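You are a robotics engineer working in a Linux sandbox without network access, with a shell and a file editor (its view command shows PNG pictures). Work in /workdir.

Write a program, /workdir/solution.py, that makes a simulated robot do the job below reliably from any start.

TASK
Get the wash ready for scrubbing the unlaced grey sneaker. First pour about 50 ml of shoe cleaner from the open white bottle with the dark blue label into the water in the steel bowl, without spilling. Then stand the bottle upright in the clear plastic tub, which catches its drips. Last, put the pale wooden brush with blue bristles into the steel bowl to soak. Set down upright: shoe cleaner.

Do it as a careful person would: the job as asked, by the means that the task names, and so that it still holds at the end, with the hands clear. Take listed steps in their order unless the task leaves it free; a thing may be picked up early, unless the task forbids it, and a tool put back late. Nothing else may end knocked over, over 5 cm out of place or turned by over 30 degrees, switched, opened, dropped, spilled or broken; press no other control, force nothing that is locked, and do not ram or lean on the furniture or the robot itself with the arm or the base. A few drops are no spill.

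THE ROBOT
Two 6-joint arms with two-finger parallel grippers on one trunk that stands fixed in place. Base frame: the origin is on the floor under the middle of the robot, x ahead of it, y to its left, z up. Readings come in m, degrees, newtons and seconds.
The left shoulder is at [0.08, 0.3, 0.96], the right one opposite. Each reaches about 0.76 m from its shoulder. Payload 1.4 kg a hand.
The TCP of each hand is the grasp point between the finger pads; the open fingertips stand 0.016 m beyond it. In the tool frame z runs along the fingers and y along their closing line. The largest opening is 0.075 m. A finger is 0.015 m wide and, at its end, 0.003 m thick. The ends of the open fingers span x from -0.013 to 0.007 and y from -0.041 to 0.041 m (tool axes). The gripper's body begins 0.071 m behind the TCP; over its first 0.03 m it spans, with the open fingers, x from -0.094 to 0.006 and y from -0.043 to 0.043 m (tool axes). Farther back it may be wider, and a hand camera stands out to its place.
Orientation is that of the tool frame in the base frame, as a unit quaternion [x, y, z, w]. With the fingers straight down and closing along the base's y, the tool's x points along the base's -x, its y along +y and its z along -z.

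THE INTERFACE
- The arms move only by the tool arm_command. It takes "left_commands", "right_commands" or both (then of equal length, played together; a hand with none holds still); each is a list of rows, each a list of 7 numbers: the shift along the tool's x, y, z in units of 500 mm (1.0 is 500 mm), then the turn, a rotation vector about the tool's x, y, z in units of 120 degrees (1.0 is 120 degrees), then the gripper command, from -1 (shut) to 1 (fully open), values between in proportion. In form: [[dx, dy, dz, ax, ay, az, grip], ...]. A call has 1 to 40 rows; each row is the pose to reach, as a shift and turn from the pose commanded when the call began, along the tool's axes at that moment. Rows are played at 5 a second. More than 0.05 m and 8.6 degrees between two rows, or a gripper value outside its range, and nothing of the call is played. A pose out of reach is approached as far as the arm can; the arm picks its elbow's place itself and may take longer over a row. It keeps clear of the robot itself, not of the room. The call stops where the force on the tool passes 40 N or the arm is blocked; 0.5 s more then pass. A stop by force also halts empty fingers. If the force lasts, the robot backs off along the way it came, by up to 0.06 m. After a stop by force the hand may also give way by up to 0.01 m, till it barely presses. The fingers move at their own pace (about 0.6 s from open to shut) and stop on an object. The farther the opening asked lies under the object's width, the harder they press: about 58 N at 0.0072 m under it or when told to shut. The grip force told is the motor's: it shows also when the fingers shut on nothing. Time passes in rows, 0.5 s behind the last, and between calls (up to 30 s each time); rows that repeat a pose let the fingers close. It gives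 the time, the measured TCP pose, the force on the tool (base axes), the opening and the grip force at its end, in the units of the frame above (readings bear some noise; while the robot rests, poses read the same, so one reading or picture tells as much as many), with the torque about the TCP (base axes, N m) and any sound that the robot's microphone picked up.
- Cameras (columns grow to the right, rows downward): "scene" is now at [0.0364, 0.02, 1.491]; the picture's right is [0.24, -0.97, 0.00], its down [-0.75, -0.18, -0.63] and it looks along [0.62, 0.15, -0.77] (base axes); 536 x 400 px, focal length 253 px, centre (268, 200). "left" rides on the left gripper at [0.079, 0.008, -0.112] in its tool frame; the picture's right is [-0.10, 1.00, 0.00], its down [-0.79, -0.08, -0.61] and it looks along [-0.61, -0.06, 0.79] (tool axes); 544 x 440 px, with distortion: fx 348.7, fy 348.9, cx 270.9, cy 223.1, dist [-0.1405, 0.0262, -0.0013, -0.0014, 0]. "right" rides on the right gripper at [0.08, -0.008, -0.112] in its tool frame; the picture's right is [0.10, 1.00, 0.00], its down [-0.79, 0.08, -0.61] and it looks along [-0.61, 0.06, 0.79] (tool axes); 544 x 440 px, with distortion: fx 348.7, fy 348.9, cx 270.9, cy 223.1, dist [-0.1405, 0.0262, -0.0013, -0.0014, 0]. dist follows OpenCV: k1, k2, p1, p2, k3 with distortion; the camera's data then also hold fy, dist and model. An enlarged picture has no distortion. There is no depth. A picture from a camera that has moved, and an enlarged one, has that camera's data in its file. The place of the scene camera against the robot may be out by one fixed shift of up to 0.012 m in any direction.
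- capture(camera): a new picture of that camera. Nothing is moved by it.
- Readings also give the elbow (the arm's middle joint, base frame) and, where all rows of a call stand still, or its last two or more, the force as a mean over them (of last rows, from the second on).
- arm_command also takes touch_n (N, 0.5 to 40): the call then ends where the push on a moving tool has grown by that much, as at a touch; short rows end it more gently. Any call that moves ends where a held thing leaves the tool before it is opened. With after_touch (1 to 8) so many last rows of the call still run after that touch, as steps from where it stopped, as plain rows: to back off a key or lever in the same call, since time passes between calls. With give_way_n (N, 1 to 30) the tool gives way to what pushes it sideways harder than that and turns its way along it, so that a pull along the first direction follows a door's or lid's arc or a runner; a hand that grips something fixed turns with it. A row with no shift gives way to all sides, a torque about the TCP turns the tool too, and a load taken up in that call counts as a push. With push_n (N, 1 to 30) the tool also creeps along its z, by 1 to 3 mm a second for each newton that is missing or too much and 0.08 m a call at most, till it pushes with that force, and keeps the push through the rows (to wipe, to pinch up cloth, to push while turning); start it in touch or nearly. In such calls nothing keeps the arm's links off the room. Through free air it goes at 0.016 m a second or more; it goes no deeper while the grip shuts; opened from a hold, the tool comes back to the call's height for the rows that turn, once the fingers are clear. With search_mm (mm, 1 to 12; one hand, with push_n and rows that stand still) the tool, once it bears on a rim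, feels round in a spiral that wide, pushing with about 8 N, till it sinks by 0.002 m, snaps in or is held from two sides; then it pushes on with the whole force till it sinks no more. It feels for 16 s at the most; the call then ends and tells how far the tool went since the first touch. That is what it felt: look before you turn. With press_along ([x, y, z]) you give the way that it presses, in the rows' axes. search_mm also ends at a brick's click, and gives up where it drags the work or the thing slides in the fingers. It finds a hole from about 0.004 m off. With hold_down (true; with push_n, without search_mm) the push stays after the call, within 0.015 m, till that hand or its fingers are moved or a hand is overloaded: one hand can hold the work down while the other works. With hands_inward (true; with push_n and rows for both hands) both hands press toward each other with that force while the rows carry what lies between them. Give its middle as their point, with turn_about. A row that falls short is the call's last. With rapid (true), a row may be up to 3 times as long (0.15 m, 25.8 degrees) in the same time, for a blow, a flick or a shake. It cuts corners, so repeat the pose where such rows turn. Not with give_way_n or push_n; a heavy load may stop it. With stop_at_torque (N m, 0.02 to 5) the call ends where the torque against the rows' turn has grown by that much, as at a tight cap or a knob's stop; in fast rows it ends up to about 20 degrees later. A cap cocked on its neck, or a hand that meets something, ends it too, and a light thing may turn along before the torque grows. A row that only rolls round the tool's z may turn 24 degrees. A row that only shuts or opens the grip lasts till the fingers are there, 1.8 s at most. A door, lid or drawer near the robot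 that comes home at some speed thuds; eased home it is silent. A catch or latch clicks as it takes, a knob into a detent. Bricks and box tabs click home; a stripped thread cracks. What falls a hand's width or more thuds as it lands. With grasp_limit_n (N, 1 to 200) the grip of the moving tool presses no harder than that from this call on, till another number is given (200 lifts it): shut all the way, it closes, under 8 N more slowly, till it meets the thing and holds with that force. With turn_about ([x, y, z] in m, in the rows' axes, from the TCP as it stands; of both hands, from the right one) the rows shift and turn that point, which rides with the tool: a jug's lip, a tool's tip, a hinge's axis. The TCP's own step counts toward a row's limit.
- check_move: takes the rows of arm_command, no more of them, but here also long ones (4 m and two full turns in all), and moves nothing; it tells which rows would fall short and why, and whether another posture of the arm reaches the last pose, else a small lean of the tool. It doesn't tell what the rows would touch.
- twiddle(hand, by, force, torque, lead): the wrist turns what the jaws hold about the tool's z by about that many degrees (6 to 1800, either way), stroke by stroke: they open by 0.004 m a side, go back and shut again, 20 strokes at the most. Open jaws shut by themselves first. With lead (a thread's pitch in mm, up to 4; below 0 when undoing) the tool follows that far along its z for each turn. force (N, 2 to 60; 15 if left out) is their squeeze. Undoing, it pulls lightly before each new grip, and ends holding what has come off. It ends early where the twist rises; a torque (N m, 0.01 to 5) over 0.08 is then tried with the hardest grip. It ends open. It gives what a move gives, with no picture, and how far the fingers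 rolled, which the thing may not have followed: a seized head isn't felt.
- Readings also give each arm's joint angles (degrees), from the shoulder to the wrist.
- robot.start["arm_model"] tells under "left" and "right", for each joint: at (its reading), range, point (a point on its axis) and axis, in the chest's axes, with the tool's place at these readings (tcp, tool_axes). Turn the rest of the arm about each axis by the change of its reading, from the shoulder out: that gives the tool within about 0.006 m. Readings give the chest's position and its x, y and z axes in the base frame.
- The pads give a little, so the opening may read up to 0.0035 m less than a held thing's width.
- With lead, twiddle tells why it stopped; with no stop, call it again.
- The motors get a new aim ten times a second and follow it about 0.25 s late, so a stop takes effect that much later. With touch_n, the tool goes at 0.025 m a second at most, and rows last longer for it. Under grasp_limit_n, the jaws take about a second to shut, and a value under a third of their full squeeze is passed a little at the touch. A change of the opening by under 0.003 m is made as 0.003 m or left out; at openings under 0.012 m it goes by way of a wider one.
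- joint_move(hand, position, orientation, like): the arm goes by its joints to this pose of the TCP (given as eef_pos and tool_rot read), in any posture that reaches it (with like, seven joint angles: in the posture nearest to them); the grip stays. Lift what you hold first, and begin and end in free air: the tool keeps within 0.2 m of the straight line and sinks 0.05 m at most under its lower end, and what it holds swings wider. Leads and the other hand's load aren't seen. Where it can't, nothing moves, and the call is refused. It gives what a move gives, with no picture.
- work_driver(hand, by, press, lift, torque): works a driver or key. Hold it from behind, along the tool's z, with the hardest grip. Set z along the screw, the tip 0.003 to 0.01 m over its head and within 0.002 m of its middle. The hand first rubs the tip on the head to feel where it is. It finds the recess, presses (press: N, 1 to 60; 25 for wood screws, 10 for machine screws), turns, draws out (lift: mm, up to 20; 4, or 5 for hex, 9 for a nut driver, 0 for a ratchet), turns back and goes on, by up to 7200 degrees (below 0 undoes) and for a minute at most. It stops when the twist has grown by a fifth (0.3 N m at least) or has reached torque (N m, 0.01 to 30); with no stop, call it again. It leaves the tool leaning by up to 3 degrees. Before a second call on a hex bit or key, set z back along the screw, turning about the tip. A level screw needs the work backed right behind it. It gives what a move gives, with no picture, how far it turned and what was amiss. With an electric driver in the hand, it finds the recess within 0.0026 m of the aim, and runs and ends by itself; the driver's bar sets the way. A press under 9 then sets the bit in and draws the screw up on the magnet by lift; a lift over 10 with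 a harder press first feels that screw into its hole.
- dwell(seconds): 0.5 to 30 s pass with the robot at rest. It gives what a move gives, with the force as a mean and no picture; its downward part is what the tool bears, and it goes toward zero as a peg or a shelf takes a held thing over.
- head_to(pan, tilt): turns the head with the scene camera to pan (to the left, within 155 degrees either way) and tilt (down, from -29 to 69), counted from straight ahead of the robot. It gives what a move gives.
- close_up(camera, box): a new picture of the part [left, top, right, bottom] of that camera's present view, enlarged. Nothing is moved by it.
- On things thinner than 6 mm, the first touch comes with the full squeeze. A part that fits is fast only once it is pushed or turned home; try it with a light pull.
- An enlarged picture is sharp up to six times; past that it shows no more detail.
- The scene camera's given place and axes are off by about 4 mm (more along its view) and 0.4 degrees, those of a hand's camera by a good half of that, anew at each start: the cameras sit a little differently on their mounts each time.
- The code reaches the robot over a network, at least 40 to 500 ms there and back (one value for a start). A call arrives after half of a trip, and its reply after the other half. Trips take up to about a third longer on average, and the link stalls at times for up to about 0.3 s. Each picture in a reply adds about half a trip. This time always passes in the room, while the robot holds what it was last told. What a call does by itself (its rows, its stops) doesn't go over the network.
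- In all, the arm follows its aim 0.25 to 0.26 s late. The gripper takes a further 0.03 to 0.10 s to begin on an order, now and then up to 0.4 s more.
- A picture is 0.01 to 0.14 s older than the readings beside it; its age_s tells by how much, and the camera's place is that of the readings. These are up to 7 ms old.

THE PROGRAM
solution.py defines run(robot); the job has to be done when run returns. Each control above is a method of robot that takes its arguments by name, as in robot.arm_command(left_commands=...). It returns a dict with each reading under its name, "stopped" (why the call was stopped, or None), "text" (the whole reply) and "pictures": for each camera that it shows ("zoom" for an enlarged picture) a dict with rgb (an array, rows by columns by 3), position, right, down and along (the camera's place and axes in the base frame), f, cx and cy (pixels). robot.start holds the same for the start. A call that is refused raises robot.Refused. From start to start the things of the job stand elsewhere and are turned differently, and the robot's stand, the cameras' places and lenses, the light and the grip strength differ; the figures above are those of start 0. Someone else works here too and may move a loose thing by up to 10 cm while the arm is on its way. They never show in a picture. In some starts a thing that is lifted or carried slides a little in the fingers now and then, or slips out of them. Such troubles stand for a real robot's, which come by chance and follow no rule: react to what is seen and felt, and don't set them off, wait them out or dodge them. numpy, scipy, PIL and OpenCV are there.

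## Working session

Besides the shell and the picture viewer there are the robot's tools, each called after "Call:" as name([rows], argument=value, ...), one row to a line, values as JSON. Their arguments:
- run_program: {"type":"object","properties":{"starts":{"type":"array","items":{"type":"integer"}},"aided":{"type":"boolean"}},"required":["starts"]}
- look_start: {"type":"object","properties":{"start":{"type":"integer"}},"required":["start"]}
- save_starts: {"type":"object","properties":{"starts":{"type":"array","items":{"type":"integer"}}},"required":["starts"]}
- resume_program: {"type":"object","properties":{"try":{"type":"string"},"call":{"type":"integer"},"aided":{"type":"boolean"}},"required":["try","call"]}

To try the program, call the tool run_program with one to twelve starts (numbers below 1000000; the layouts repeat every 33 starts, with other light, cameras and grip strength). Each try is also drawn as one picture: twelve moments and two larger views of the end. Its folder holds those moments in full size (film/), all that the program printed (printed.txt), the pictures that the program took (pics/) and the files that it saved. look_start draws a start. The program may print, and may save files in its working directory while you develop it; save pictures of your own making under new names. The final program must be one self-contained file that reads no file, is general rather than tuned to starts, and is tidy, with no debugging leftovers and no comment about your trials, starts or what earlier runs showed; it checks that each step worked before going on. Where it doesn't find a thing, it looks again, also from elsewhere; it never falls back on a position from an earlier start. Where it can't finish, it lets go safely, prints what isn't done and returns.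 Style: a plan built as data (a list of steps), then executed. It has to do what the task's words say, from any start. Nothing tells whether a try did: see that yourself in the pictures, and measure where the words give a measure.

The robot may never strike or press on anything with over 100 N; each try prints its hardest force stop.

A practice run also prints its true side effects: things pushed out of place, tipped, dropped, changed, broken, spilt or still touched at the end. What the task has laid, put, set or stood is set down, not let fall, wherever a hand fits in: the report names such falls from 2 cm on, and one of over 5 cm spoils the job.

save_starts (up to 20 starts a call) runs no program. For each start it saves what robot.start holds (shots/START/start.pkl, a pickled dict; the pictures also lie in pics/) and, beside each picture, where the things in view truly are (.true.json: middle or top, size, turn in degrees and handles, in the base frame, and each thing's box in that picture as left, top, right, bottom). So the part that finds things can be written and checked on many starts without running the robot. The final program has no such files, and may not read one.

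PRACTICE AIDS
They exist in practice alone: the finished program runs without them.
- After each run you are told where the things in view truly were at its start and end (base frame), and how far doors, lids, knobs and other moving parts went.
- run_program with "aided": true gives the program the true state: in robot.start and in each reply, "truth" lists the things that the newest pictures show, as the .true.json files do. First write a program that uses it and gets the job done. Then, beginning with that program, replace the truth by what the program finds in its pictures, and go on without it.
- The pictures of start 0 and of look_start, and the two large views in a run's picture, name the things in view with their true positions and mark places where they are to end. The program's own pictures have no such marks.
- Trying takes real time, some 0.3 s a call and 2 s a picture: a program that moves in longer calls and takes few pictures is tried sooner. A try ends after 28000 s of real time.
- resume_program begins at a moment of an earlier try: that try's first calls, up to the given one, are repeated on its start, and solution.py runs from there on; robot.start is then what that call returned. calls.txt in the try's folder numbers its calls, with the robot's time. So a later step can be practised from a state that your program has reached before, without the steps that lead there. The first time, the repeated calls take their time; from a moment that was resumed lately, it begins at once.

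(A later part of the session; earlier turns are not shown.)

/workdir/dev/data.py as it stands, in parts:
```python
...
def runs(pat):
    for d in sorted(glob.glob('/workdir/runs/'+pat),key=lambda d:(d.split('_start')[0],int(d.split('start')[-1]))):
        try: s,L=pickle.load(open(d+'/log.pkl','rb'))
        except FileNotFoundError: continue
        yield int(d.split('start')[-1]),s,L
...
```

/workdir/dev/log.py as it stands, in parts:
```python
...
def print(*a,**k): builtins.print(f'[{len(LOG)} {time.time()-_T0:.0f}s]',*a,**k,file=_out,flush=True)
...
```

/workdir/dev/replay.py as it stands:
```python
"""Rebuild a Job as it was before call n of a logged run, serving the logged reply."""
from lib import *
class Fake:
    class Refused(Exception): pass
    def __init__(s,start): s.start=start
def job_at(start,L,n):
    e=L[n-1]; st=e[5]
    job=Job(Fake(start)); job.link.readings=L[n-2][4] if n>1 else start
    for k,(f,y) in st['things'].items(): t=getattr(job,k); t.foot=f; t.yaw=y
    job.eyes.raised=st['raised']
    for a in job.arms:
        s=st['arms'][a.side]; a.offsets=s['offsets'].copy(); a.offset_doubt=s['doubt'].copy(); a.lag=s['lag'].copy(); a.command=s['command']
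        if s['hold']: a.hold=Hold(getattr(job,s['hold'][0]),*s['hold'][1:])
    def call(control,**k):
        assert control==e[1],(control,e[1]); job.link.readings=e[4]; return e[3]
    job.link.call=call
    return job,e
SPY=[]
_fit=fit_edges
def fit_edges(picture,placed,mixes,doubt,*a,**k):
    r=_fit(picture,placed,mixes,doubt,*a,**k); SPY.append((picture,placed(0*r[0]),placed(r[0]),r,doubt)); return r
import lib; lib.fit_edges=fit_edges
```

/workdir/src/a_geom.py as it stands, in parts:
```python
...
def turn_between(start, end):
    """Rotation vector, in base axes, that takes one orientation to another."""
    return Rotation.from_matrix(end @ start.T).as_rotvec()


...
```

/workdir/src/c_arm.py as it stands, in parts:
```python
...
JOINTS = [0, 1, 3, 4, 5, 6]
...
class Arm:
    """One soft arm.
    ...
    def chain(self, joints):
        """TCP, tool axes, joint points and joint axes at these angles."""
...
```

```bash
cd /workdir && cat src/b_vision.py; cat dev/log.py
```

```text
# ---------------------------------------------------------------- pictures

TABLE = 0.75
PALE, BLUE, LIGHT = np.eye(3)

Fit = namedtuple("Fit", "x doubt seen fits")    # parameters, their covariance, and which points are in view and agree


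def ramp(values, low, high):
    return np.clip((values - low) / (high - low), 0.0, 1.0)


class Picture:
    """A picture as three shades against the table's wood: paleness (not red), blueness and light.

    shift and rot correct the camera's given place.
    """

    def __init__(self, data, shift, rot=np.eye(3)):
        self.eye = rot @ data["position"] + shift
        self.axes = unit(np.array([data["right"], data["down"], data["along"]])) @ rot.T
        self.focal = np.array([data["f"], data.get("fy", data["f"])])
        self.centre = np.array([data["cx"], data["cy"]])
        self.dist = data.get("dist", [0.0] * 5)
        smooth = cv2.GaussianBlur(np.asarray(data["rgb"], np.float32), (0, 0), 0.8)
        red, green, blue = cv2.split(np.log(smooth + 8.0))
        self.shades = cv2.merge([green - red, blue - green, green])
        wood = (np.abs(red - green - 0.42) < 0.18) & (np.abs(green - blue - 0.28) < 0.2)
        self.shades -= np.median(self.shades[wood], 0) if wood.any() else np.float32([-0.42, -0.28, 4.6])

    def project(self, points):
        x, y, z = np.moveaxis((points - self.eye) @ self.axes.T, -1, 0)
        x, y = np.clip([x, y] / np.maximum(z, 1e-3), -3.0, 3.0)
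        k1, k2, p1, p2, _ = self.dist
        r = x * x + y * y
        grown = 1.0 + r * (k1 + r * k2)
        bent = [x * grown + 2 * p1 * x * y + p2 * (r + 2 * x * x), y * grown + p1 * (r + 2 * y * y) + 2 * p2 * x * y]
        return np.stack(bent, -1) * self.focal + self.centre

    def shows(self, pixels):
        return ((pixels > 2) & (pixels < np.array(self.shades.shape[1::-1]) - 3)).all(-1)

    def sample(self, pixels):
        return cv2.remap(self.shades, np.float32(pixels), None, cv2.INTER_LINEAR, borderMode=cv2.BORDER_REPLICATE)

    def normals(self, edges):
        """Pixels of edge points, and the normals there toward the richer side."""
        pixels = self.project(edges)
        along = unit(pixels[:, 1] - pixels[:, 0])
        return pixels[:, 0], np.c_[along[:, 1], -along[:, 0]]


def curve(points, mix, kept=slice(None)):
    """Edge points along a line that has more of a mix of shades on its left.

    Each row holds a point, a point just farther along the line, and the mix.
    """
    further = points + 1e-4 * unit(np.gradient(points, axis=0))
    return np.stack([points, further, np.broadcast_to(mix, points.shape)], 1)[kept]


def arc(radius, height, middle, half, count):
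    return radius * heading(np.linspace(middle - half, middle + half, count)) + height * UP


def rounded_box(length, width, corner, height):
    """Anticlockwise outline of a rectangle with round corners, in even steps."""
    corners = [heading(np.linspace(0, 90, 8) + 90 * i) * corner
               + [x * (length / 2 - corner), y * (width / 2 - corner), height]
               for i, (x, y) in enumerate([(1, 1), (-1, 1), (-1, -1), (1, -1)])]
    line = np.vstack(corners + [corners[0][:1]])
    run = np.r_[0.0, np.cumsum(np.linalg.norm(np.diff(line, axis=0), axis=1))]
    return np.stack([np.interp(np.linspace(0, run[-1], 70, endpoint=False), run, axis) for axis in line.T], 1)


def silhouette(eye, upper, lower, mix):
    """Edge points round the body between two level rims, which has more of a mix than what is behind it."""
    facing = (np.cross(np.gradient(upper, axis=0), upper - lower) * (eye - upper)).sum(1) > 0.0
    parts = [curve(upper, mix, ~facing) if eye[2] > upper[0, 2] else curve(upper, -mix, facing),
             curve(lower, mix, facing) if eye[2] > lower[0, 2] else curve(lower, -mix, ~facing)]
    for i in np.flatnonzero(facing != np.roll(facing, 1)):
        parts.append(curve(np.linspace(upper[i], lower[i], 7), mix if facing[i] else -mix, slice(1, -1)))
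    return np.vstack(parts)


def contrast(differences, mixes):
    """How much shades rise in the way of their mixes; for a mix of zero, how much they change at all."""
    change = np.linalg.norm(differences * [0.5, 0.5, 0.3], axis=-1)
    return np.where(mixes.any(-1), (differences * mixes).sum(-1), change)


def best_shift(picture, pixels, normals, mixes, reach):
    """The shift of a whole outline, in pixels, that puts most of it on edges."""
    seen = picture.shows(pixels)
    if not seen.any():
        return np.zeros(2)
    pixels, normals, mixes = pixels[seen], normals[seen], mixes[seen]
    steps = np.arange(-reach, reach + 1.0, 2.0)
    shifts = np.stack(np.meshgrid(steps, steps), -1).reshape(-1, 1, 2)
    rise = contrast(picture.sample(pixels + shifts + 3 * normals) - picture.sample(pixels + shifts - 3 * normals), mixes)
    score = np.clip(rise / 0.25, -0.3, 1.0).mean(1) - 0.05 * (shifts[:, 0] ** 2).sum(1) / reach ** 2
    return shifts[np.argmax(score), 0]


def nearest_edges(picture, pixels, normals, mixes, reach):
    """For each point, how far along its normal the strongest edge lies, and whether there is one."""
    steps = np.arange(-reach - 1.0, reach + 1.01, 0.5)
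    profile = picture.sample(pixels[:, None] + steps[:, None] * normals[:, None])
    rise, steps = contrast(profile[:, 4:] - profile[:, :-4], mixes[:, None]), steps[2:-2]
    best = np.argmax(rise[:, 1:-1] * (1.0 - 0.4 * (steps[1:-1] / reach) ** 2), 1) + 1
    before, peak, after = (rise[np.arange(len(best)), best + k] for k in (-1, 0, 1))
    offsets = steps[best] + 0.25 * np.clip((before - after) / np.minimum(before - 2 * peak + after, -1e-9), -1, 1)
    return offsets, (peak > 0.025) & (peak >= np.maximum(before, after))


def descend(picture, placed, mixes, state, search, reaches):
    """Move parameters of unit prior to where the model's edges lie on the nearest ones in the picture."""
    for reach in [None] * bool(search) + list(reaches):
        pixels, normals = picture.normals(placed(state))
        seen = picture.shows(pixels)
        if reach is None:
            offsets, found = normals @ best_shift(picture, pixels, normals, mixes, search), True
            scales = [10.0 * search]
        else:
            offsets, found = nearest_edges(picture, pixels, normals, mixes, reach)
            scales = np.geomspace(reach, max(1.0, reach / 5.0), 6)
        slopes = np.stack([((picture.project(placed(state + nudge)[:, 0]) - pixels) * normals).sum(1) / 0.01
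                           for nudge in 0.01 * np.eye(len(state))], 1)
        change = np.zeros(len(state))
        for scale in scales:
            weights = (seen & found) / (1.0 + ((offsets - slopes @ change) / scale) ** 2) ** 2 / 6.0
            information = slopes.T @ (weights[:, None] * slopes) + np.eye(len(state))
            change = np.linalg.solve(information, slopes.T @ (weights * offsets) - state)
        state = state + change
    return Fit(state, np.linalg.inv(information), seen, seen & found & (np.abs(offsets - slopes @ change) < 1.5))


def fit_edges(picture, placed, mixes, doubt, search=0, reaches=(8, 5, 3), restarts=0):
    """Find the parameters that lay a model's edges on those of the picture.

    placed(x) gives the edge points for parameters x, whose prior is 0 with covariance doubt.
    With search, the outline is first shifted as a whole by up to so many pixels.
    With restarts, so many draws from the prior are tried as well.
    """
    root = np.linalg.cholesky(doubt)
    starts = np.vstack([np.zeros(len(root)), np.random.default_rng(0).normal(size=(restarts, len(root)))])
    best = max((descend(picture, lambda state: placed(root @ state), mixes, start, search, reaches) for start in starts),
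               key=lambda fit: fit.fits.sum() - fit.x @ fit.x)
    return best._replace(x=root @ best.x, doubt=root @ best.doubt @ root.T)


# ---------------------------------------------------------------- the things

Place = namedtuple("Place", "foot yaw share")    # share: how much of the outline in view agrees
CELL = 0.003
GRID = np.stack(np.meshgrid(np.arange(0.2, 1.0, CELL), np.arange(-0.52, 0.45, CELL), [TABLE], indexing="ij"), -1)[:, :, 0]
PATCH = np.stack(np.meshgrid(*[np.arange(-40, 41) * CELL] * 2, indexing="ij"), -1)


def from_above(picture, height):
    """The three shades over the table's grid, for what lies at this height above it."""
    pixels = picture.project(GRID + height * UP)
    return cv2.split(picture.sample(pixels) * np.float32(picture.shows(pixels))[..., None])


def mean_over(values, region):
    """Mean of a map over a region of PATCH round each cell."""
    return cv2.filter2D(np.float32(values), -1, np.float32(region / region.sum()))


class Thing:
    """Something of known shape on the table. foot is the middle of its underside."""

    name, height, span, yaws = "", 0.0, 0.0, [0.0]
    balls = np.zeros((0, 4))
    crisp = 1.0    # the share of its outline that is not ragged

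    def __init__(self):
        self.foot, self.yaw = None, 0.0
        self.measured = False    # in a close-up, since a hand last had it
        self.failed_grasps = []

    def outline(self, eye):
        """Edges in the thing's own frame, as seen from a point of that frame."""
        raise NotImplementedError

    def likeness(self, picture):
        """For each of yaws, how much each cell of the grid looks like the thing."""
        raise NotImplementedError

    def distance(self, points):
        """Distance of points from the thing's surface."""
        raise NotImplementedError

    def edges(self, eye, foot, rot, screens):
        """Edge points about the foot in base axes that no screen hides, their mixes, and their share of all."""
        edges = self.outline(rot.T @ (eye - foot))
        shown = in_sight(eye, edges[:, 0] @ rot.T + foot, screens)
        return edges[shown, :2] @ rot.T, edges[shown, 2], shown.mean()

    def candidates(self, picture):
        """The likeliest feet and yaws; for a thing that had a place, only those near it."""
        scores = np.array(self.likeness(picture))
        if self.foot is not None:
            scores[:, np.linalg.norm(GRID - self.foot, axis=-1) > 0.13] = -1.0
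        for _ in range(3):
            yaw, *cell = np.unravel_index(np.argmax(scores), scores.shape)
            foot = GRID[tuple(cell)]
            yield foot, self.yaws[yaw]
            scores[:, np.linalg.norm(GRID - foot, axis=-1) < 0.04] = -1.0

    def fit(self, picture, foot, yaw, screens, search=40, height_doubt=0.003, restarts=0):
        """A place refined on a picture; None unless enough of the outline is seen and agrees."""
        doubt = np.diag([0.02, 0.02, height_doubt, 0.15 if len(self.yaws) > 1 else 1e-6]) ** 2
        for stage in ((search, (12, 8, 5), restarts), (0, (5, 3, 3))):
            edges, mixes, shown = self.edges(picture.eye, foot, yawed(yaw), screens)
            if shown < 0.25:
                return None
            x, _, seen, fits = fit_edges(picture, lambda x: edges @ turn(x[3] * UP).T + foot + x[:3], mixes, doubt, *stage)
            foot, yaw = foot + x[:3], yaw + np.degrees(x[3])
        share = fits.sum() / max(seen.sum(), 1)
        return Place(foot, yaw, share) if share > 0.55 * self.crisp and shown * fits.mean() > 0.22 else None

    def identify(self, picture, foot, yaw, screens):
        """The thing's place if it is what a close-up shows about here, else None."""
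        return self.fit(picture, foot, yaw, screens)


class Bottle(Thing):
    name, height, span = "shoe cleaner bottle", 0.188, 0.24
    radius, neck_radius, label = 0.0313, 0.0124, (0.017, 0.1167)
    profile = np.array([[0.008, 0.0313], [0.134, 0.0313], [0.140, 0.030], [0.150, 0.0243], [0.160, 0.0174]])
    balls = np.array([[0.0, 0.0, height, 0.031] for height in np.linspace(0.03, 0.128, 6)] + [[0.0, 0.0, 0.174, 0.016]]
                     + [[*(0.024 * heading(angle) + 0.007 * UP), 0.008] for angle in range(0, 360, 45)])
    weight, centre = 2.5, 0.07 * UP

    def outline(self, eye):
        towards, distance = azimuth(eye), np.hypot(*eye[:2])
        high = eye[2] > self.height    # only then is it the table that the flanks stand against
        white, navy = high * (0.7 * PALE + 0.3 * LIGHT), high * 0.5 * (PALE + BLUE)
        heights = np.r_[np.linspace(0.02, 0.11, 22), np.linspace(0.12, 0.156, 10)]
        radii = np.interp(heights, *self.profile.T)
        grazing = (radii - np.gradient(radii, heights) * (heights - eye[2])) / distance
        flank = np.degrees(np.arccos(np.clip(grazing, -0.8, 0.8)))
        mix = np.where(heights[:, None] < self.label[1], navy, white)
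        parts = [curve(arc(self.radius, self.label[1], towards, 62, 24), 0.5 * (LIGHT - BLUE)),
                 curve(arc(self.radius, self.label[0], towards, 62, 14), 0.5 * (BLUE - LIGHT)),
                 curve(arc(self.radius - 0.001, 0.004, towards, 62, 18), white),
                 curve(arc(self.neck_radius, self.height, towards + 180 * high, 70, 8), white)]
        for side in (1, -1):
            body = radii[:, None] * heading(towards + side * flank) + heights[:, None] * UP
            neck = self.neck_radius * heading(towards + side * 88.0) + np.linspace(0.174, 0.185, 4)[:, None] * UP
            parts += [curve(body, side * mix, np.abs(grazing) < 0.8), curve(neck, side * white)]
        return np.vstack(parts)

    def likeness(self, picture):
        reach = np.linalg.norm(PATCH, axis=-1)
        pale, blue, _ = np.moveaxis([from_above(picture, height) for height in (0.02, 0.04, 0.06)], 1, 0)
        navy = (ramp(blue, 0.4, 0.65) * ramp(pale, 0.15, 0.3)).mean(0)
        pale, _, light = np.moveaxis([from_above(picture, height) for height in (0.11, 0.13)], 1, 0)
        white = (ramp(pale, 0.15, 0.3) * ramp(light, 0.1, 0.5)).mean(0)
        return [mean_over(navy, reach < 0.028) * mean_over(white, reach < 0.022)]

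    def distance(self, points):
        out, up = np.linalg.norm((points - self.foot)[:, :2], axis=1), points[:, 2] - self.foot[2]
        return np.minimum(solid(out - self.radius, up - 0.148), solid(out - 0.016, up - self.height))


class Bowl(Thing):
    name, height, span, radius = "steel bowl", 0.085, 0.24, 0.0954
    level = 0.04    # of the water
    wall = np.array([[0.04, 0.002], [0.051, 0.009], [0.062, 0.02], [0.075, 0.04], [0.084, 0.057], [0.094, 0.085]])

    def outline(self, eye):
        return curve(arc(self.radius, self.height, 0.0, 178.0, 90), PALE)

    def likeness(self, picture):
        reach = np.linalg.norm(PATCH, axis=-1)
        pale, _, light = from_above(picture, self.height)
        grey = ramp(pale, 0.15, 0.3) * ramp(light, -0.2, 0.1)
        return [mean_over(grey, np.abs(reach - 0.075) < 0.016) - mean_over(grey, np.abs(reach - 0.106) < 0.008)]

    def radius_at(self, height):
        return np.interp(height, self.wall[:, 1], self.wall[:, 0])

    def distance(self, points):
        out, up = np.linalg.norm((points - self.foot)[:, :2], axis=1), points[:, 2] - self.foot[2]
        heights = np.linspace(self.wall[0, 1], self.height, 30)
        return np.hypot(out[:, None] - self.radius_at(heights), up[:, None] - heights).min(1) - 0.002

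    def water(self, picture, foot, screens):
        """Millilitres of water, from where its edge meets the far wall; None if that is not seen."""
        rim = curve(arc(1.0, 0.0, azimuth(foot - picture.eye), 105.0, 150), PALE + BLUE)

        def edge(x):
            return rim[:, :2] * self.radius_at(self.level + x[0]) + foot + (self.level + x[0]) * UP

        rim = rim[in_sight(picture.eye, edge([0.0])[:, 0], screens)]
        if len(rim) < 30:
            return None
        x, _, _, fits = fit_edges(picture, edge, rim[:, 2], np.array([[0.01 ** 2]]), 0, (20, 12, 8, 5, 3, 3))
        if fits.mean() < 0.4:
            return None
        self.level += x[0]
        return 1e6 * np.pi * np.mean(self.radius_at(np.linspace(0.0, self.level, 200)) ** 2) * self.level


class Tub(Thing):
    name, height, span, yaws = "plastic tub", 0.041, 0.2, np.arange(0.0, 180.0, 10.0)
    length, width, flange = 0.142, 0.112, 0.0114

    def outline(self, eye):
        mix = 0.7 * PALE + 0.3 * LIGHT
        inner = rounded_box(self.length - 2 * self.flange, self.width - 2 * self.flange, 0.0163, self.height)
        return np.vstack([curve(rounded_box(self.length, self.width, 0.022, self.height), mix), curve(inner, -mix)])

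    def likeness(self, picture):
        pale = ramp(from_above(picture, self.height)[0], 0.0, 0.3)
        scores = []
        for yaw in self.yaws:
            out = box_distance(PATCH, yaw, self.length - 0.04, self.width - 0.04) - 0.02
            flange, outside, inside = (mean_over(pale, np.abs(out - at) < 0.005) for at in (-0.005, 0.009, -0.02))
            scores.append(flange - np.maximum(outside, inside))
        return scores

    def distance(self, points):
        return solid(box_distance(points - self.foot, self.yaw, self.length, self.width),
                     points[:, 2] - self.foot[2] - self.height)


class Brush(Thing):
    name, height, span, yaws = "brush", 0.044, 0.34, np.arange(0.0, 180.0, 10.0)
    length, width = 0.098, 0.041
    balls = np.array([[x, 0.0, 0.022, 0.022] for x in (-0.028, 0.0, 0.028)]
                     + [[x, y, z, 0.007] for x, y, z in product((-0.042, 0.042), (-0.0135, 0.0135), (0.007, 0.037))])
    weight, centre = 0.5, 0.03 * UP
    roll = 0.0    # degrees about its length, from standing on its bristles

    # about its middle: the upper and lower rims of its two parts, and balls that fill them
    block = rounded_box(length, width, 0.0075, 0.0212), rounded_box(length, width, 0.0075, 0.0055)
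    tuft = rounded_box(0.086, 0.034, 0.008, 0.005), rounded_box(0.09, 0.038, 0.008, -0.0195)
    block_balls, tuft_balls = (np.array(list(product(np.linspace(-0.038, 0.038, 9), (-0.011, 0.0, 0.011), heights, [0.0085])))
                               for heights in ([0.013], [-0.013, -0.003]))

    @property
    def crisp(self):
        return 0.8 if self.roll else 1.0

    def lie(self):
        """The brush's middle over its foot, and its axes."""
        return (self.width if self.roll % 180.0 else self.height) / 2 * UP, turn([np.radians(self.roll), 0.0, 0.0])

    def outline(self, eye):
        middle, rot = self.lie()
        eye = (eye - middle) @ rot
        edges = silhouette(eye, *self.block, 0.5 * (LIGHT - BLUE))
        if self.roll:
            tuft = silhouette(eye, *self.tuft, 0.5 * BLUE)
            edges = np.vstack([edges[in_sight(eye, edges[:, 0], self.tuft_balls)],
                               tuft[in_sight(eye, tuft[:, 0], self.block_balls) & (tuft[:, 0, 2] < 0.0)]])
        edges[:, :2] = edges[:, :2] @ rot.T + middle
        return edges

    def likeness(self, picture):
        pale, blue, light = np.moveaxis([from_above(picture, height) for height in (0.01, 0.036)], 1, 0)
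        wood = ramp(-blue, 0.1, 0.22) * ramp(light, 0.15, 0.4) * ramp(-pale, -0.36, -0.28)
        bristles = ramp(blue, 0.5, 0.8) * ramp(-light, 0.0, 0.4)
        near = np.linalg.norm(PATCH, axis=-1) < 0.06
        both = ramp(np.minimum(mean_over(wood.mean(0), near), mean_over(bristles.mean(0), near)), 0.0, 0.02)
        body = (wood + bristles).min(0)
        outs = [box_distance(PATCH, yaw, self.length, self.width) for yaw in self.yaws]
        return [(mean_over(body, out < 0.0) - mean_over(body, np.abs(out - 0.014) < 0.008)) * (0.2 + 0.8 * both)
                for out in outs]

    def blue_share(self, picture, place):
        """How much of a line round the bristles' tips shows blue."""
        middle, rot = self.lie()
        tips = self.tuft[1] * [1.0, 0.92, 0.87] @ rot.T + middle
        return (picture.sample(picture.project(tips @ yawed(place.yaw).T + place.foot)[None])[0] @ BLUE > 0.5).mean()

    def identify(self, picture, foot, yaw, screens):
        """Of the ways that the brush can lie, keep the one with blue bristles whose outline agrees best."""
        kept, best, best_share = self.roll, None, 0.0
        for self.roll in (0.0, 85.0, -85.0, 180.0):
            place = self.fit(picture, foot, yaw, screens, restarts=5)
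            if place and place.share > best_share and self.blue_share(picture, place) > 0.03:
                kept, best, best_share = self.roll, place, place.share
        self.roll = kept
        return best

    def floats_in(self, bowl, picture):
        """Whether the brush's wood or bristles show on the water."""
        surface = np.vstack([arc(radius, 0.06, 0.0, 178.0, 60) for radius in np.linspace(0.01, 0.06, 11)]) + bowl.foot
        blue = picture.sample(picture.project(surface)[None])[0] @ BLUE
        return ((blue < -0.12) | (blue > 0.6)).mean() > 0.12

    distance = Tub.distance

import pickle, builtins, time
np.set_printoptions(precision=4,suppress=True,linewidth=200)
LOG=[]; _T0=time.time()
_call=Link.call; _out=open('notes.txt','w')
def print(*a,**k): builtins.print(f'[{len(LOG)} {time.time()-_T0:.0f}s]',*a,**k,file=_out,flush=True)
_JOB=[]; TRUTH={}
NAMES={'shoe cleaner bottle':'bottle','steel bowl':'bowl','plastic tub':'tub','wooden block brush':'brush'}
def _state():
    if not _JOB: return None
    j=_JOB[0]
    return dict(things={k:(None if getattr(j,k).foot is None else getattr(j,k).foot.copy(),getattr(j,k).yaw) for k in NAMES.values()},raised=j.eyes.raised,
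        arms={a.side:dict(offsets=a.offsets.copy(),doubt=a.offset_doubt.copy(),lag=a.lag.copy(),command=a.command.copy(),pose=a.pose,hold=a.hold and (NAMES.get(a.hold.thing.name,'brush'),a.hold.foot,a.hold.rot,a.hold.width)) for a in j.arms})
def _logged(self,control,**k):
    st=_state()
    r=_call(self,control,**k)
    for t in r.get('truth',[]):
        n=NAMES.get(t['name'])
        if n:
            held=_JOB and _JOB[0].carrier(getattr(_JOB[0],n))
            if n in TRUTH and not held and np.linalg.norm(np.subtract(t['centre'],TRUTH[n]['centre']))>0.0025: print('TRUTH moved',n,TRUTH[n]['centre'],t['centre'],t.get('yaw'),t.get('tilt'))
            TRUTH[n]=t
    LOG.append((len(LOG)+1,control,{a:b for a,b in k.items() if 'commands' not in a},{a:b for a,b in r.items() if a!='text'},{a:b for a,b in self.readings.items() if a not in('pictures','text','truth')},st))
    if r['stopped']: print('STOP',r['stopped'])
    return r
Link.call=_logged
_init=Job.__init__
def _jinit(self,robot): _init(self,robot); _JOB.append(self)
Job.__init__=_jinit
def _trace(cls,name,after):
    f=getattr(cls,name)
    def g(self,*a,**k):
        try: r=f(self,*a,**k)
        except Trouble as t: print(name,'raised',t); raise
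        after(self,r,*a,**k); return r
    setattr(cls,name,g)
def _held(arm):
    h=arm.hold; n=NAMES.get(h.thing.name,'brush'); f,r=arm.held_pose(arm.joints); c=f+r[:,2]*h.thing.height/2
    s=f'{n} foot {(h.foot*1e3).round(1)} pitch {np.degrees(np.arctan2(-h.rot[2,2],-h.rot[0,2])):.1f} w {arm.read("width")} load {arm.lag[0]:.2f} tilt {np.degrees(np.arccos(min(1,r[2,2]))):.1f}'
    if n in TRUTH: s+=f' true tilt {TRUTH[n].get("tilt")} est-true {((c-TRUTH[n]["centre"]-_world())*1e3).round(0)}'
    return s
def _world():
    j=_JOB[0]; return at_height(j.tub.foot,0)-at_height(TRUTH['tub']['centre'],0) if 'tub' in TRUTH and j.tub.foot is not None else 0
_trace(Eyes,'sight',lambda s,r,arm,t: print('sight',r,arm.side,t.name,'offs',np.degrees(arm.offsets[:6]).round(1),(arm.offsets[6:]*1e3).round(0),'tcp-foot',((arm.pose[0]-t.foot)*1e3).round(0)))
_trace(Eyes,'sight_held',lambda s,r,arm: print('held',_held(arm)))
_trace(Eyes,'watch',lambda s,r,arm: print('watch',_held(arm)))
_trace(Arm,'unload',lambda s,r,*p: print(' unload err',((s.pose[0]-p[0])*1e3).round(0),'rot',np.degrees(turn_between(p[1],s.pose[1])).round(1),_held(s)))
_trace(Eyes,'survey',lambda s,r,t: r and print('survey changed',[(x.name,x.foot) for x in r]))
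_trace(Arm,'move',lambda s,r,*p,**k: print(' move',s.side,'err',((s.pose[0]-p[-1][0])*1e3).round(0),'rot',np.degrees(turn_between(p[-1][1],s.pose[1])).round(1),_held(s) if s.hold else ''))
_trace(Arm,'set_opening',lambda s,r,o: print(' grip',s.side,o,s.read('width'),s.read('gripper_force')))
for _n in('measure','shift','take','pour','stand_in_tub','soak'): _trace(Job,_n,lambda s,r,*a,_n=_n: print('== done',_n))
_run=run
def run(robot):
    try: _run(robot)
    finally: pickle.dump((robot.start,LOG),open('log.pkl','wb'))
```

```bash
cd /workdir && ls runs | tail -15; grep -n -E "STOP|dip|Trouble" runs/021_*26*/notes.txt | head -60; ls runs/021_*26*/; cat dev/r9.py
```

```text
020_start10
020_start16
020_start5
021_start10
021_start11
021_start13
021_start15
021_start17
021_start18
021_start2
021_start22
021_start26
021_start3
021_start31
021_start6
39:[64 270s] STOP stopped in row 20 (right hand): the arm was blocked; the commanded pose is now the measured one
41:[64 270s] Trouble while trying to pour 50 ml of cleaner into the bowl: the right arm was stopped: stopped in row 20 (right hand): the arm was blocked; the commanded pose is now the measured one.
51:[79 336s] dip 55.0 1.7
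52:[81 346s] dip 59.0 0.1
53:[83 358s] dip 63.0 -0.1
54:[85 368s] dip 67.0 1.1
55:[87 379s] dip 71.0 1.3
56:[89 390s] dip 75.0 1.4
57:[91 400s] dip 79.0 1.4
58:[92 435s] STOP stopped in row 20 (right hand): the arm was blocked; the commanded pose is now the measured one
60:[92 435s] Trouble while trying to pour 50 ml of cleaner into the bowl: the right arm was stopped: stopped in row 20 (right hand): the arm was blocked; the commanded pose is now the measured one.
69:[106 502s] dip 55.0 1.4
70:[108 512s] dip 59.0 0.2
71:[110 522s] dip 63.0 0.8
72:[111 531s] STOP stopped in row 20 (right hand): the arm was blocked; the commanded pose is now the measured one
74:[111 531s] Trouble while trying to pour 50 ml of cleaner into the bowl: the right arm was stopped: stopped in row 20 (right hand): the arm was blocked; the commanded pose is now the measured one.
83:[125 592s] dip 55.0 1.1
84:[127 603s] dip 59.0 2.2
85:[128 612s] STOP stopped in row 20 (right hand): the arm was blocked; the commanded pose is now the measured one
87:[128 612s] Trouble while trying to pour 50 ml of cleaner into the bowl: the right arm was stopped: stopped in row 20 (right hand): the arm was blocked; the commanded pose is now the measured one.
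96:[146 691s] dip 55.0 -0.3
97:[148 700s] dip 59.0 0.0
98:[150 710s] dip 63.0 -0.3
99:[152 720s] dip 67.0 0.2
100:[154 731s] dip 71.0 0.3
101:[156 741s] dip 75.0 1.3
102:[158 751s] dip 79.0 1.4
103:[160 761s] dip 83.0 2.0
104:[162 819s] dip 87.0 0.8
105:[168 956s] dip 91.0 5.8
106:[169 988s] STOP stopped in row 20 (right hand): the arm was blocked; the commanded pose is now the measured one
108:[169 988s] Trouble while trying to pour 50 ml of cleaner into the bowl: the right arm was stopped: stopped in row 20 (right hand): the arm was blocked; the commanded pose is now the measured one.
118:[188 1106s] dip 55.0 14.8
119:[190 1114s] dip 56.0 15.1
120:[192 1124s] dip 57.9 14.9
121:[194 1134s] dip 59.9 16.0
122:[196 1143s] dip 61.7 15.5
123:[198 1155s] dip 63.6 16.6
124:[200 1165s] dip 65.4 16.2
125:[202 1174s] dip 67.3 16.0
126:[204 1183s] dip 69.2 16.0
127:[206 1191s] dip 71.1 16.1
128:[208 1198s] dip 73.0 15.7
129:[210 1205s] dip 74.9 17.0
130:[212 1213s] dip 76.6 16.9
131:[214 1220s] dip 78.5 16.8
132:[216 1227s] dip 80.3 16.0
133:[218 1234s] dip 82.3 16.8
134:[220 1240s] dip 84.1 16.4
135:[222 1253s] dip 86.0 16.9
136:[224 1270s] dip 87.7 16.8
137:[226 1292s] dip 89.6 17.6
138:[232 1334s] dip 91.3 20.4
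139:[238 1374s] dip 92.7 28.4
140:[244 1415s] dip 93.6 36.9
141:[250 1456s] dip 94.9 48.6
calls.txt
film
film.png
log.pkl
notes.txt
pics
printed.txt
solution.py
from replay import *
import sys
_,s,L=next(runs(sys.argv[1])); side=sys.argv[2]
for e in L[int(sys.argv[3])-1:int(sys.argv[4])]:
    r=e[4]; a=e[5]['arms'][side]
    nxt=L[e[0]][5]['arms'][side] if e[0]<len(L) else a
    print(e[0],e[1],'cmd',np.degrees(nxt['command']).round(1),'read',np.array(r[side+'_joint angles'])[JOINTS],'F',r[side+'_force'],'pos',np.round(r[side+'_eef_pos'],3),'STOP' if e[3].get('stopped') else '')
```

```bash
cd /workdir && (cd dev && python3 r9.py 021_start26 right 58 66; python3 r9.py 021_start26 right 78 94;  python3 r9.py 021_start26 right 106 112); sed -n 58,66p runs/021_start26/calls.txt | cut -c1-250
```

```text
58 arm_command cmd [ 41.8  74.8  43.3 -38.9  86.7 -46.8] read [ 41.8  76.1  44.1 -35.6  86.7 -45.8] F [-6.9, -7.3, -3.3] pos [0.642 0.191 0.944] 
59 close_up cmd [ 41.8  74.8  43.3 -38.9  86.7 -46.8] read [ 41.8  76.1  44.1 -35.6  86.7 -45.8] F [-6.9, -7.3, -3.3] pos [0.642 0.191 0.944] 
60 dwell cmd [ 41.8  74.8  43.3 -38.9  86.7 -46.8] read [ 41.8  76.2  44.  -35.6  86.8 -45.7] F [-5.5, -4.7, -1.6] pos [0.642 0.191 0.944] 
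61 close_up cmd [ 41.8  74.8  43.3 -38.9  86.7 -46.8] read [ 41.8  76.2  44.  -35.6  86.8 -45.7] F [-5.5, -4.7, -1.6] pos [0.642 0.191 0.944] 
62 dwell cmd [ 41.8  74.8  43.3 -38.9  86.7 -46.8] read [ 41.8  76.2  44.  -35.6  86.8 -45.8] F [-4.7, -4.4, -1.0] pos [0.642 0.191 0.944] 
63 close_up cmd [ 41.8  74.8  43.3 -38.9  86.7 -46.8] read [ 41.8  76.2  44.  -35.6  86.8 -45.8] F [-4.7, -4.4, -1.0] pos [0.642 0.191 0.944] 
64 arm_command cmd [ 41.8  75.4  44.2 -35.9  86.8 -48.2] read [ 41.8  76.7  44.9 -32.6  86.8 -47.3] F [0.5, 1.0, 0.0] pos [0.641 0.189 0.918] STOP
65 joint_move cmd [ 41.8  75.4  44.2 -35.9  86.8 -48.2] read [ 41.8  76.6  44.9 -32.4  86.8 -47.3] F [4.8, 3.9, -3.1] pos [0.641 0.189 0.918] 
66 close_up cmd [ 41.8  75.4  44.2 -35.9  86.8 -48.2] read [ 41.8  76.6  44.9 -32.4  86.8 -47.3] F [4.8, 3.9, -3.1] pos [0.641 0.189 0.918] 
78 arm_command cmd [ 41.7  75.1  43.5 -39.   86.6 -48.9] read [ 41.7  76.   45.3 -36.1  86.6 -48.3] F [-3.9, -3.9, -1.3] pos [0.643 0.188 0.939] 
79 close_up cmd [ 41.7  75.1  43.5 -39.   86.6 -48.9] read [ 41.7  76.   45.3 -36.1  86.6 -48.3] F [-3.9, -3.9, -1.3] pos [0.643 0.188 0.939] 
80 arm_command cmd [ 41.7  75.1  43.5 -39.   86.6 -52.9] read [ 41.7  75.9  44.4 -35.4  86.7 -52.1] F [-4.0, -4.3, -1.7] pos [0.645 0.188 0.947] 
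81 close_up cmd [ 41.7  75.1  43.5 -39.   86.6 -52.9] read [ 41.7  75.9  44.4 -35.4  86.7 -52.1] F [-4.0, -4.3, -1.7] pos [0.645 0.188 0.947] 
82 arm_command cmd [ 41.7  75.1  43.5 -39.   86.6 -56.9] read [ 41.6  76.   44.4 -35.6  86.5 -56.1] F [-0.3, -0.5, -0.8] pos [0.646 0.186 0.95 ] 
83 close_up cmd [ 41.7  75.1  43.5 -39.   86.6 -56.9] read [ 41.6  76.   44.4 -35.6  86.5 -56.1] F [-0.3, -0.5, -0.8] pos [0.646 0.186 0.95 ] 
84 arm_command cmd [ 41.7  75.1  43.5 -39.   86.6 -60.9] read [ 41.6  76.   44.7 -35.5  86.5 -60.1] F [-1.9, -1.6, -1.6] pos [0.647 0.184 0.948] 
85 close_up cmd [ 41.7  75.1  43.5 -39.   86.6 -60.9] read [ 41.6  76.   44.7 -35.5  86.5 -60.1] F [-1.9, -1.6, -1.6] pos [0.647 0.184 0.948] 
86 arm_command cmd [ 41.7  75.1  43.5 -39.   86.6 -64.9] read [ 41.6  76.1  44.7 -35.8  86.5 -63.8] F [4.2, 3.8, -1.0] pos [0.648 0.183 0.951] 
87 close_up cmd [ 41.7  75.1  43.5 -39.   86.6 -64.9] read [ 41.6  76.1  44.7 -35.8  86.5 -63.8] F [4.2, 3.8, -1.0] pos [0.648 0.183 0.951] 
88 arm_command cmd [ 41.7  75.1  43.5 -39.   86.6 -68.9] read [ 41.6  75.9  44.6 -35.6  86.6 -68.2] F [-6.4, -5.8, -0.7] pos [0.649 0.182 0.956] 
89 close_up cmd [ 41.7  75.1  43.5 -39.   86.6 -68.9] read [ 41.6  75.9  44.6 -35.6  86.6 -68.2] F [-6.4, -5.8, -0.7] pos [0.649 0.182 0.956] 
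90 arm_command cmd [ 41.7  75.1  43.5 -39.   86.6 -72.9] read [ 41.6  76.1  43.9 -35.5  86.5 -72.1] F [0.8, 1.3, -1.3] pos [0.65  0.182 0.963] 
91 close_up cmd [ 41.7  75.1  43.5 -39.   86.6 -72.9] read [ 41.6  76.1  43.9 -35.5  86.5 -72.1] F [0.8, 1.3, -1.3] pos [0.65  0.182 0.963] 
92 arm_command cmd [ 41.6  75.5  44.  -35.8  86.5 -76.3] read [ 41.6  76.5  44.8 -32.5  86.5 -75.2] F [1.0, 1.0, -0.7] pos [0.65  0.181 0.94 ] STOP
93 joint_move cmd [ 41.6  75.5  44.  -35.8  86.5 -76.3] read [ 41.6  76.4  45.  -32.4  86.5 -75.2] F [10.0, 8.6, -4.4] pos [0.65  0.18  0.939] 
94 close_up cmd [ 41.6  75.5  44.  -35.8  86.5 -76.3] read [ 41.6  76.4  45.  -32.4  86.5 -75.2] F [10.0, 8.6, -4.4] pos [0.65  0.18  0.939] 
106 close_up cmd [ 41.9  75.4  43.4 -39.   87.4 -48.1] read [ 41.9  76.1  44.4 -35.4  87.3 -47.6] F [-5.9, -4.9, -0.8] pos [0.643 0.19  0.942] 
107 arm_command cmd [ 41.9  75.4  43.4 -39.   87.4 -52.1] read [ 41.9  76.2  44.4 -35.5  87.3 -51.5] F [-1.3, -1.5, -1.1] pos [0.644 0.188 0.943] 
108 close_up cmd [ 41.9  75.4  43.4 -39.   87.4 -52.1] read [ 41.9  76.2  44.4 -35.5  87.3 -51.5] F [-1.3, -1.5, -1.1] pos [0.644 0.188 0.943] 
109 arm_command cmd [ 41.9  75.4  43.4 -39.   87.4 -56.1] read [ 41.9  76.2  44.5 -35.7  87.5 -55.2] F [0.4, 0.0, -1.5] pos [0.645 0.187 0.946] 
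110 close_up cmd [ 41.9  75.4  43.4 -39.   87.4 -56.1] read [ 41.9  76.2  44.5 -35.7  87.5 -55.2] F [0.4, 0.0, -1.5] pos [0.645 0.187 0.946] 
111 arm_command cmd [ 41.9  75.8  43.9 -35.7  87.3 -59.5] read [ 41.9  76.7  44.9 -32.4  87.3 -58.4] F [0.9, 1.2, 0.0] pos [0.645 0.185 0.923] STOP
112 joint_move cmd [ 41.9  75.8  43.9 -35.7  87.3 -59.5] read [ 42.   76.6  45.1 -32.3  87.4 -58.4] F [6.5, 5.3, -4.4] pos [0.644 0.186 0.924] 
58 146.8 s arm_command
59 147.2 s close_up
60 150.3 s dwell
61 150.8 s close_up
62 153.9 s dwell
63 154.4 s close_up
64 160.1 s arm_command
65 161.2 s joint_move
66 161.7 s close_up
```

```bash
cd /workdir && cat > dev/r11.py <<'E'
from replay import *
import sys,glob
# distance between commanded and read TCP after each dip
for name,s,L in runs(sys.argv[1]):
    class R: start=s
    class K: robot=R; readings=s
    arm=Arm(K,'right'); out=[]
    for i,e in enumerate(L[:-1]):
        if e[1]=='arm_command' and L[i+1][1]=='close_up' and e[5]['arms']['right']['hold'] and e[5]['arms']['right']['hold'][0]=='bottle':
            cmd=L[i+1][5]['arms']['right']['command']; rd=np.radians(e[4]['right_joint angles'])[JOINTS]
            a,ra=arm.chain(cmd)[:2]; b,rb=arm.chain(rd)[:2]
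            out.append(f"{np.linalg.norm(a-b)*1e3:.0f}/{np.degrees(np.linalg.norm(turn_between(ra,rb))):.1f}")
    print(name,' '.join(out[:16]))
E
cd dev && python3 r11.py '021_*'; cat replay.py
```

```text
2 35/5.1 36/5.8 35/5.5 35/5.6 35/5.5 35/5.5 34/5.4 34/5.4 34/5.4 35/5.5 34/5.4 34/5.4 34/5.4 32/4.9 31/4.8 31/4.7
3 31/4.6 35/6.0 34/5.7 34/5.6 33/5.6 32/5.4 32/5.4 32/5.4 33/5.5 32/5.3 32/5.3 32/5.2 31/5.2 31/5.1 29/4.7 28/4.5
6 35/4.8 37/5.9 35/5.5 35/5.4 35/5.4 36/5.6 35/5.5 36/5.5 36/5.5 35/5.4 35/5.4 35/5.3 35/5.3 34/5.1 32/4.8 31/4.8
10 31/4.4 35/5.5 35/5.6 34/5.4 34/5.4 34/5.4 34/5.4 34/5.4 34/5.4 33/5.3 34/5.4 33/5.3 33/5.2 31/4.9 30/4.5 27/4.2
11 32/4.7 35/5.7 34/5.5 33/5.4 33/5.4 34/5.5 34/5.5 34/5.6 33/5.4 32/5.4 33/5.5 33/5.5 32/5.2 31/5.1 30/4.9 26/4.2
13 30/4.7 37/5.9 36/5.5 36/5.6 37/5.7 36/5.6 36/5.4 36/5.5 36/5.5 37/5.6 38/5.7 37/5.6 36/5.4 33/4.9 33/4.7 24/3.7
15 27/4.3 35/5.8 33/5.4 34/5.4 34/5.5 34/5.5 34/5.4 34/5.4 33/5.3 34/5.4 32/5.1 32/5.2 32/5.2 32/5.1 30/4.7 29/4.6
17 33/4.7 37/6.0 36/5.7 34/5.5 33/5.3 33/5.3 33/5.4 34/5.4 33/5.3 32/5.1 32/5.1 32/5.0 31/5.0 31/4.9 30/4.7 29/4.5
18 34/4.9 37/5.9 36/5.6 35/5.5 35/5.4 35/5.3 36/5.5 35/5.5 36/5.5 35/5.4 35/5.4 35/5.4 34/5.3 32/4.9 32/4.8 31/4.6
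22 28/4.4 33/5.8 32/5.6 31/5.4 31/5.3 31/5.3 31/5.3 31/5.3 31/5.3 31/5.2 31/5.2 30/5.1 30/5.1 29/4.8 27/4.5 27/4.3
26 27/4.0 38/5.5 29/4.5 39/5.6 33/5.4 34/5.3 37/5.7 37/5.6 34/5.4 31/5.0 28/4.1 33/5.3 34/5.3 34/5.3 27/4.3 38/5.6
31 29/4.5 35/5.7 34/5.4 34/5.4 34/5.5 34/5.3 34/5.4 35/5.5 33/5.4 34/5.4 33/5.2 33/5.2 32/5.0 31/4.9 31/4.8 29/4.3
"""Rebuild a Job as it was before call n of a logged run, serving the logged reply."""
from lib import *
class Fake:
    class Refused(Exception): pass
    def __init__(s,start): s.start=start
def job_at(start,L,n):
    e=L[n-1]; st=e[5]
    job=Job(Fake(start)); job.link.readings=L[n-2][4] if n>1 else start
    for k,(f,y) in st['things'].items(): t=getattr(job,k); t.foot=f; t.yaw=y
    job.eyes.raised=st['raised']
    for a in job.arms:
        s=st['arms'][a.side]; a.offsets=s['offsets'].copy(); a.offset_doubt=s['doubt'].copy(); a.lag=s['lag'].copy(); a.command=s['command']
        if s['hold']: a.hold=Hold(getattr(job,s['hold'][0]),*s['hold'][1:])
    def call(control,**k):
        assert control==e[1],(control,e[1]); job.link.readings=e[4]; return e[3]
    job.link.call=call
    return job,e
SPY=[]
_fit=fit_edges
def fit_edges(picture,placed,mixes,doubt,*a,**k):
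    r=_fit(picture,placed,mixes,doubt,*a,**k); SPY.append((picture,placed(0*r[0]),placed(r[0]),r,doubt)); return r
import lib; lib.fit_edges=fit_edges
```

```bash
cd /workdir && cp solution.py /tmp/solution_021.py && cat > solution.py <<'E'
import numpy as np
from scipy.spatial.transform import Rotation
def run(robot):
    r=robot.dwell(seconds=0.5)
    def go(tag,ups):
        nonlocal r
        R=Rotation.from_quat(r['right_tool_rot']).as_matrix(); t=r['time']; z=r['right_eef_pos'][2]
        rows=[[*map(float,R.T@np.array([0,0,u*1e-3])/0.5),0,0,0,-1] for u in ups]
        r=robot.arm_command(right_commands=rows)
        print(tag,'dt %.2f (rows %.1f)'%(r['time']-t,len(ups)/5),'dz %.1f'%((r['right_eef_pos'][2]-z)*1e3),'z',r['right_eef_pos'][2],r['right_force'],r['stopped'])
        return r['stopped']
    def back():
        go(' back',[10,20,30,40,50,50,45,40,38])
    for tag,ups in [('still20',[0]*20),('up4 short',[4]),('up4 short',[4]),('up4 short',[4]),('up4 short',[4]),('still5',[0]*5),('still30',[0]*30),
                    ('down',[-5,-10,-15,-16]),('up15 long',[5,10]+[15]*30),('down',[-5,-10,-15]),('up15 short',[5,10,15]),('down',[-5,-10,-15]),('up15 3',[5,10,15,15,15,15])]:
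        if go(tag,ups): back()
E
```

```text
(no output)
```

Call:
resume_program(try="021_start26", call=63)

```text
start 26: the program ran to its end; ended at 201 s after 17 calls; force stops 0; side effects: cleaner tipped; cleaner is still touched; picture: runs/022_start26/film.png
truly, at the start (base frame, m): shoe cleaner bottle middle [0.752, 0.037, 0.844], turned -160.0 degrees; steel bowl middle [0.578, 0.21, 0.793], turned -48.0 degrees; plastic tub middle [0.767, -0.234, 0.77], turned 47.0 degrees; wooden block brush middle [0.577, -0.01, 0.772], turned 58.0 degrees; shoelace middle [0.571, 0.479, 0.752]; unlaced sneaker middle [0.754, 0.35, 0.814], turned 157.0 degrees
truly, at the end (base frame, m): shoe cleaner bottle middle [0.651, 0.158, 0.887], turned -128.0 degrees; steel bowl middle [0.577, 0.21, 0.793], turned -48.0 degrees; plastic tub middle [0.767, -0.234, 0.77], turned 47.0 degrees; wooden block brush middle [0.577, -0.01, 0.772], turned 58.0 degrees; unlaced sneaker middle [0.754, 0.35, 0.814], turned 157.0 degrees; horsehair brush middle [0.932, 0.267, 0.771], turned 1.0 degrees; shoelace middle [0.571, 0.479, 0.752]; microfibre cloth middle [1.002, 0.087, 0.762], its own corners [[0.992, 0.001, 0.757], [0.967, 0.14, 0.768], [1.068, 0.185, 0.752], [0.923, 0.133, 0.768]], 44% lying open
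still20 dt 4.90 (rows 4.0) dz 0.2 z 0.9447 [-2.7, -2.6, -1.3] None
up4 short dt 1.70 (rows 0.2) dz -21.3 z 0.9234 [-0.1, -0.3, 0.4] stopped in row 1 (right hand): the arm was blocked; the commanded pose is now the measured one
 back dt 2.80 (rows 1.8) dz 20.3 z 0.9437 [6.0, 4.6, -1.7] None
up4 short dt 1.20 (rows 0.2) dz 0.3 z 0.944 [4.6, 5.1, -3.1] None
up4 short dt 1.20 (rows 0.2) dz -0.8 z 0.9432 [7.8, 7.7, -4.9] None
up4 short dt 1.70 (rows 0.2) dz -20.3 z 0.9229 [0.0, 0.6, -0.6] stopped in row 1 (right hand): the arm was blocked; the commanded pose is now the measured one
 back dt 2.70 (rows 1.8) dz 19.4 z 0.9423 [3.7, 2.5, -1.8] None
still5 dt 2.00 (rows 1.0) dz -0.2 z 0.9421 [3.9, 1.7, -2.4] None
still30 dt 7.00 (rows 6.0) dz 0.0 z 0.9421 [2.2, 1.8, -2.5] None
down dt 1.70 (rows 0.8) dz -6.3 z 0.9358 [-9.7, -7.6, -0.2] None
up15 long dt 7.80 (rows 6.4) dz -14.5 z 0.9213 [-0.4, -1.8, -0.9] stopped in row 32 (right hand): the arm was blocked; the commanded pose is now the measured one
 back dt 2.90 (rows 1.8) dz 8.3 z 0.9296 [8.2, 6.2, -3.4] None
down dt 1.50 (rows 0.6) dz 3.7 z 0.9333 [-4.0, -3.7, -1.2] None
up15 short dt 1.50 (rows 0.6) dz -3.1 z 0.9302 [0.5, 1.3, -3.6] None
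down dt 1.60 (rows 0.6) dz -0.6 z 0.9296 [-4.5, -4.0, -0.8] None
up15 3 dt 2.10 (rows 1.2) dz -0.1 z 0.9295 [0.7, 0.2, -4.1] None
```

```bash
cd /workdir && cat > solution.py <<'E'
import numpy as np
from scipy.spatial.transform import Rotation as Ro
def run(robot):
    r=robot.dwell(seconds=0.5)
    P0=np.array(r['right_eef_pos'])+[0,0,0.03]; R0=Ro.from_quat(r['right_tool_rot'])
    out=np.array([0.745,0.667,0]); side=np.array([-0.667,0.745,0]); up=np.array([0,0,1.])
    R0=Ro.from_rotvec(-side*np.radians(5))*R0
    for tag,back,dp,dr in [('up',0,up*0.003,0*up),('pitch',0,0*up,-side*np.radians(0.5)),('up near',0.1,up*0.003,0*up),('pitch near',0.1,0*up,-side*np.radians(0.5)),('up',0,up*0.003,0*up)]:
        P,R=P0-out*back+up*back*0.3,R0
        r=robot.joint_move(hand='right',position=list(map(float,P)),orientation=list(map(float,R.as_quat())),like=r['right_joint angles'])
        print(tag,r['stopped'])
        for k in range(10):
            e=(P-r['right_eef_pos'])*1e3; a=(R*Ro.from_quat(r['right_tool_rot']).inv()).as_rotvec()
            print('   err %.1f'%np.linalg.norm(e),'(out %.1f up %.1f)'%(e@out,e[2]),'rot %.2f'%np.degrees(np.linalg.norm(a)),r['right_joint angles'],r['right_force'])
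            row=[*map(float,R.inv().apply(dp)/0.5),*map(float,R.inv().apply(dr)/np.radians(120)),-1]
            P,R=P+dp,Ro.from_rotvec(dr)*R
            r=robot.arm_command(right_commands=[row])
            if r['stopped']: print('   STOP'); break
E
```

```text
(no output)
```

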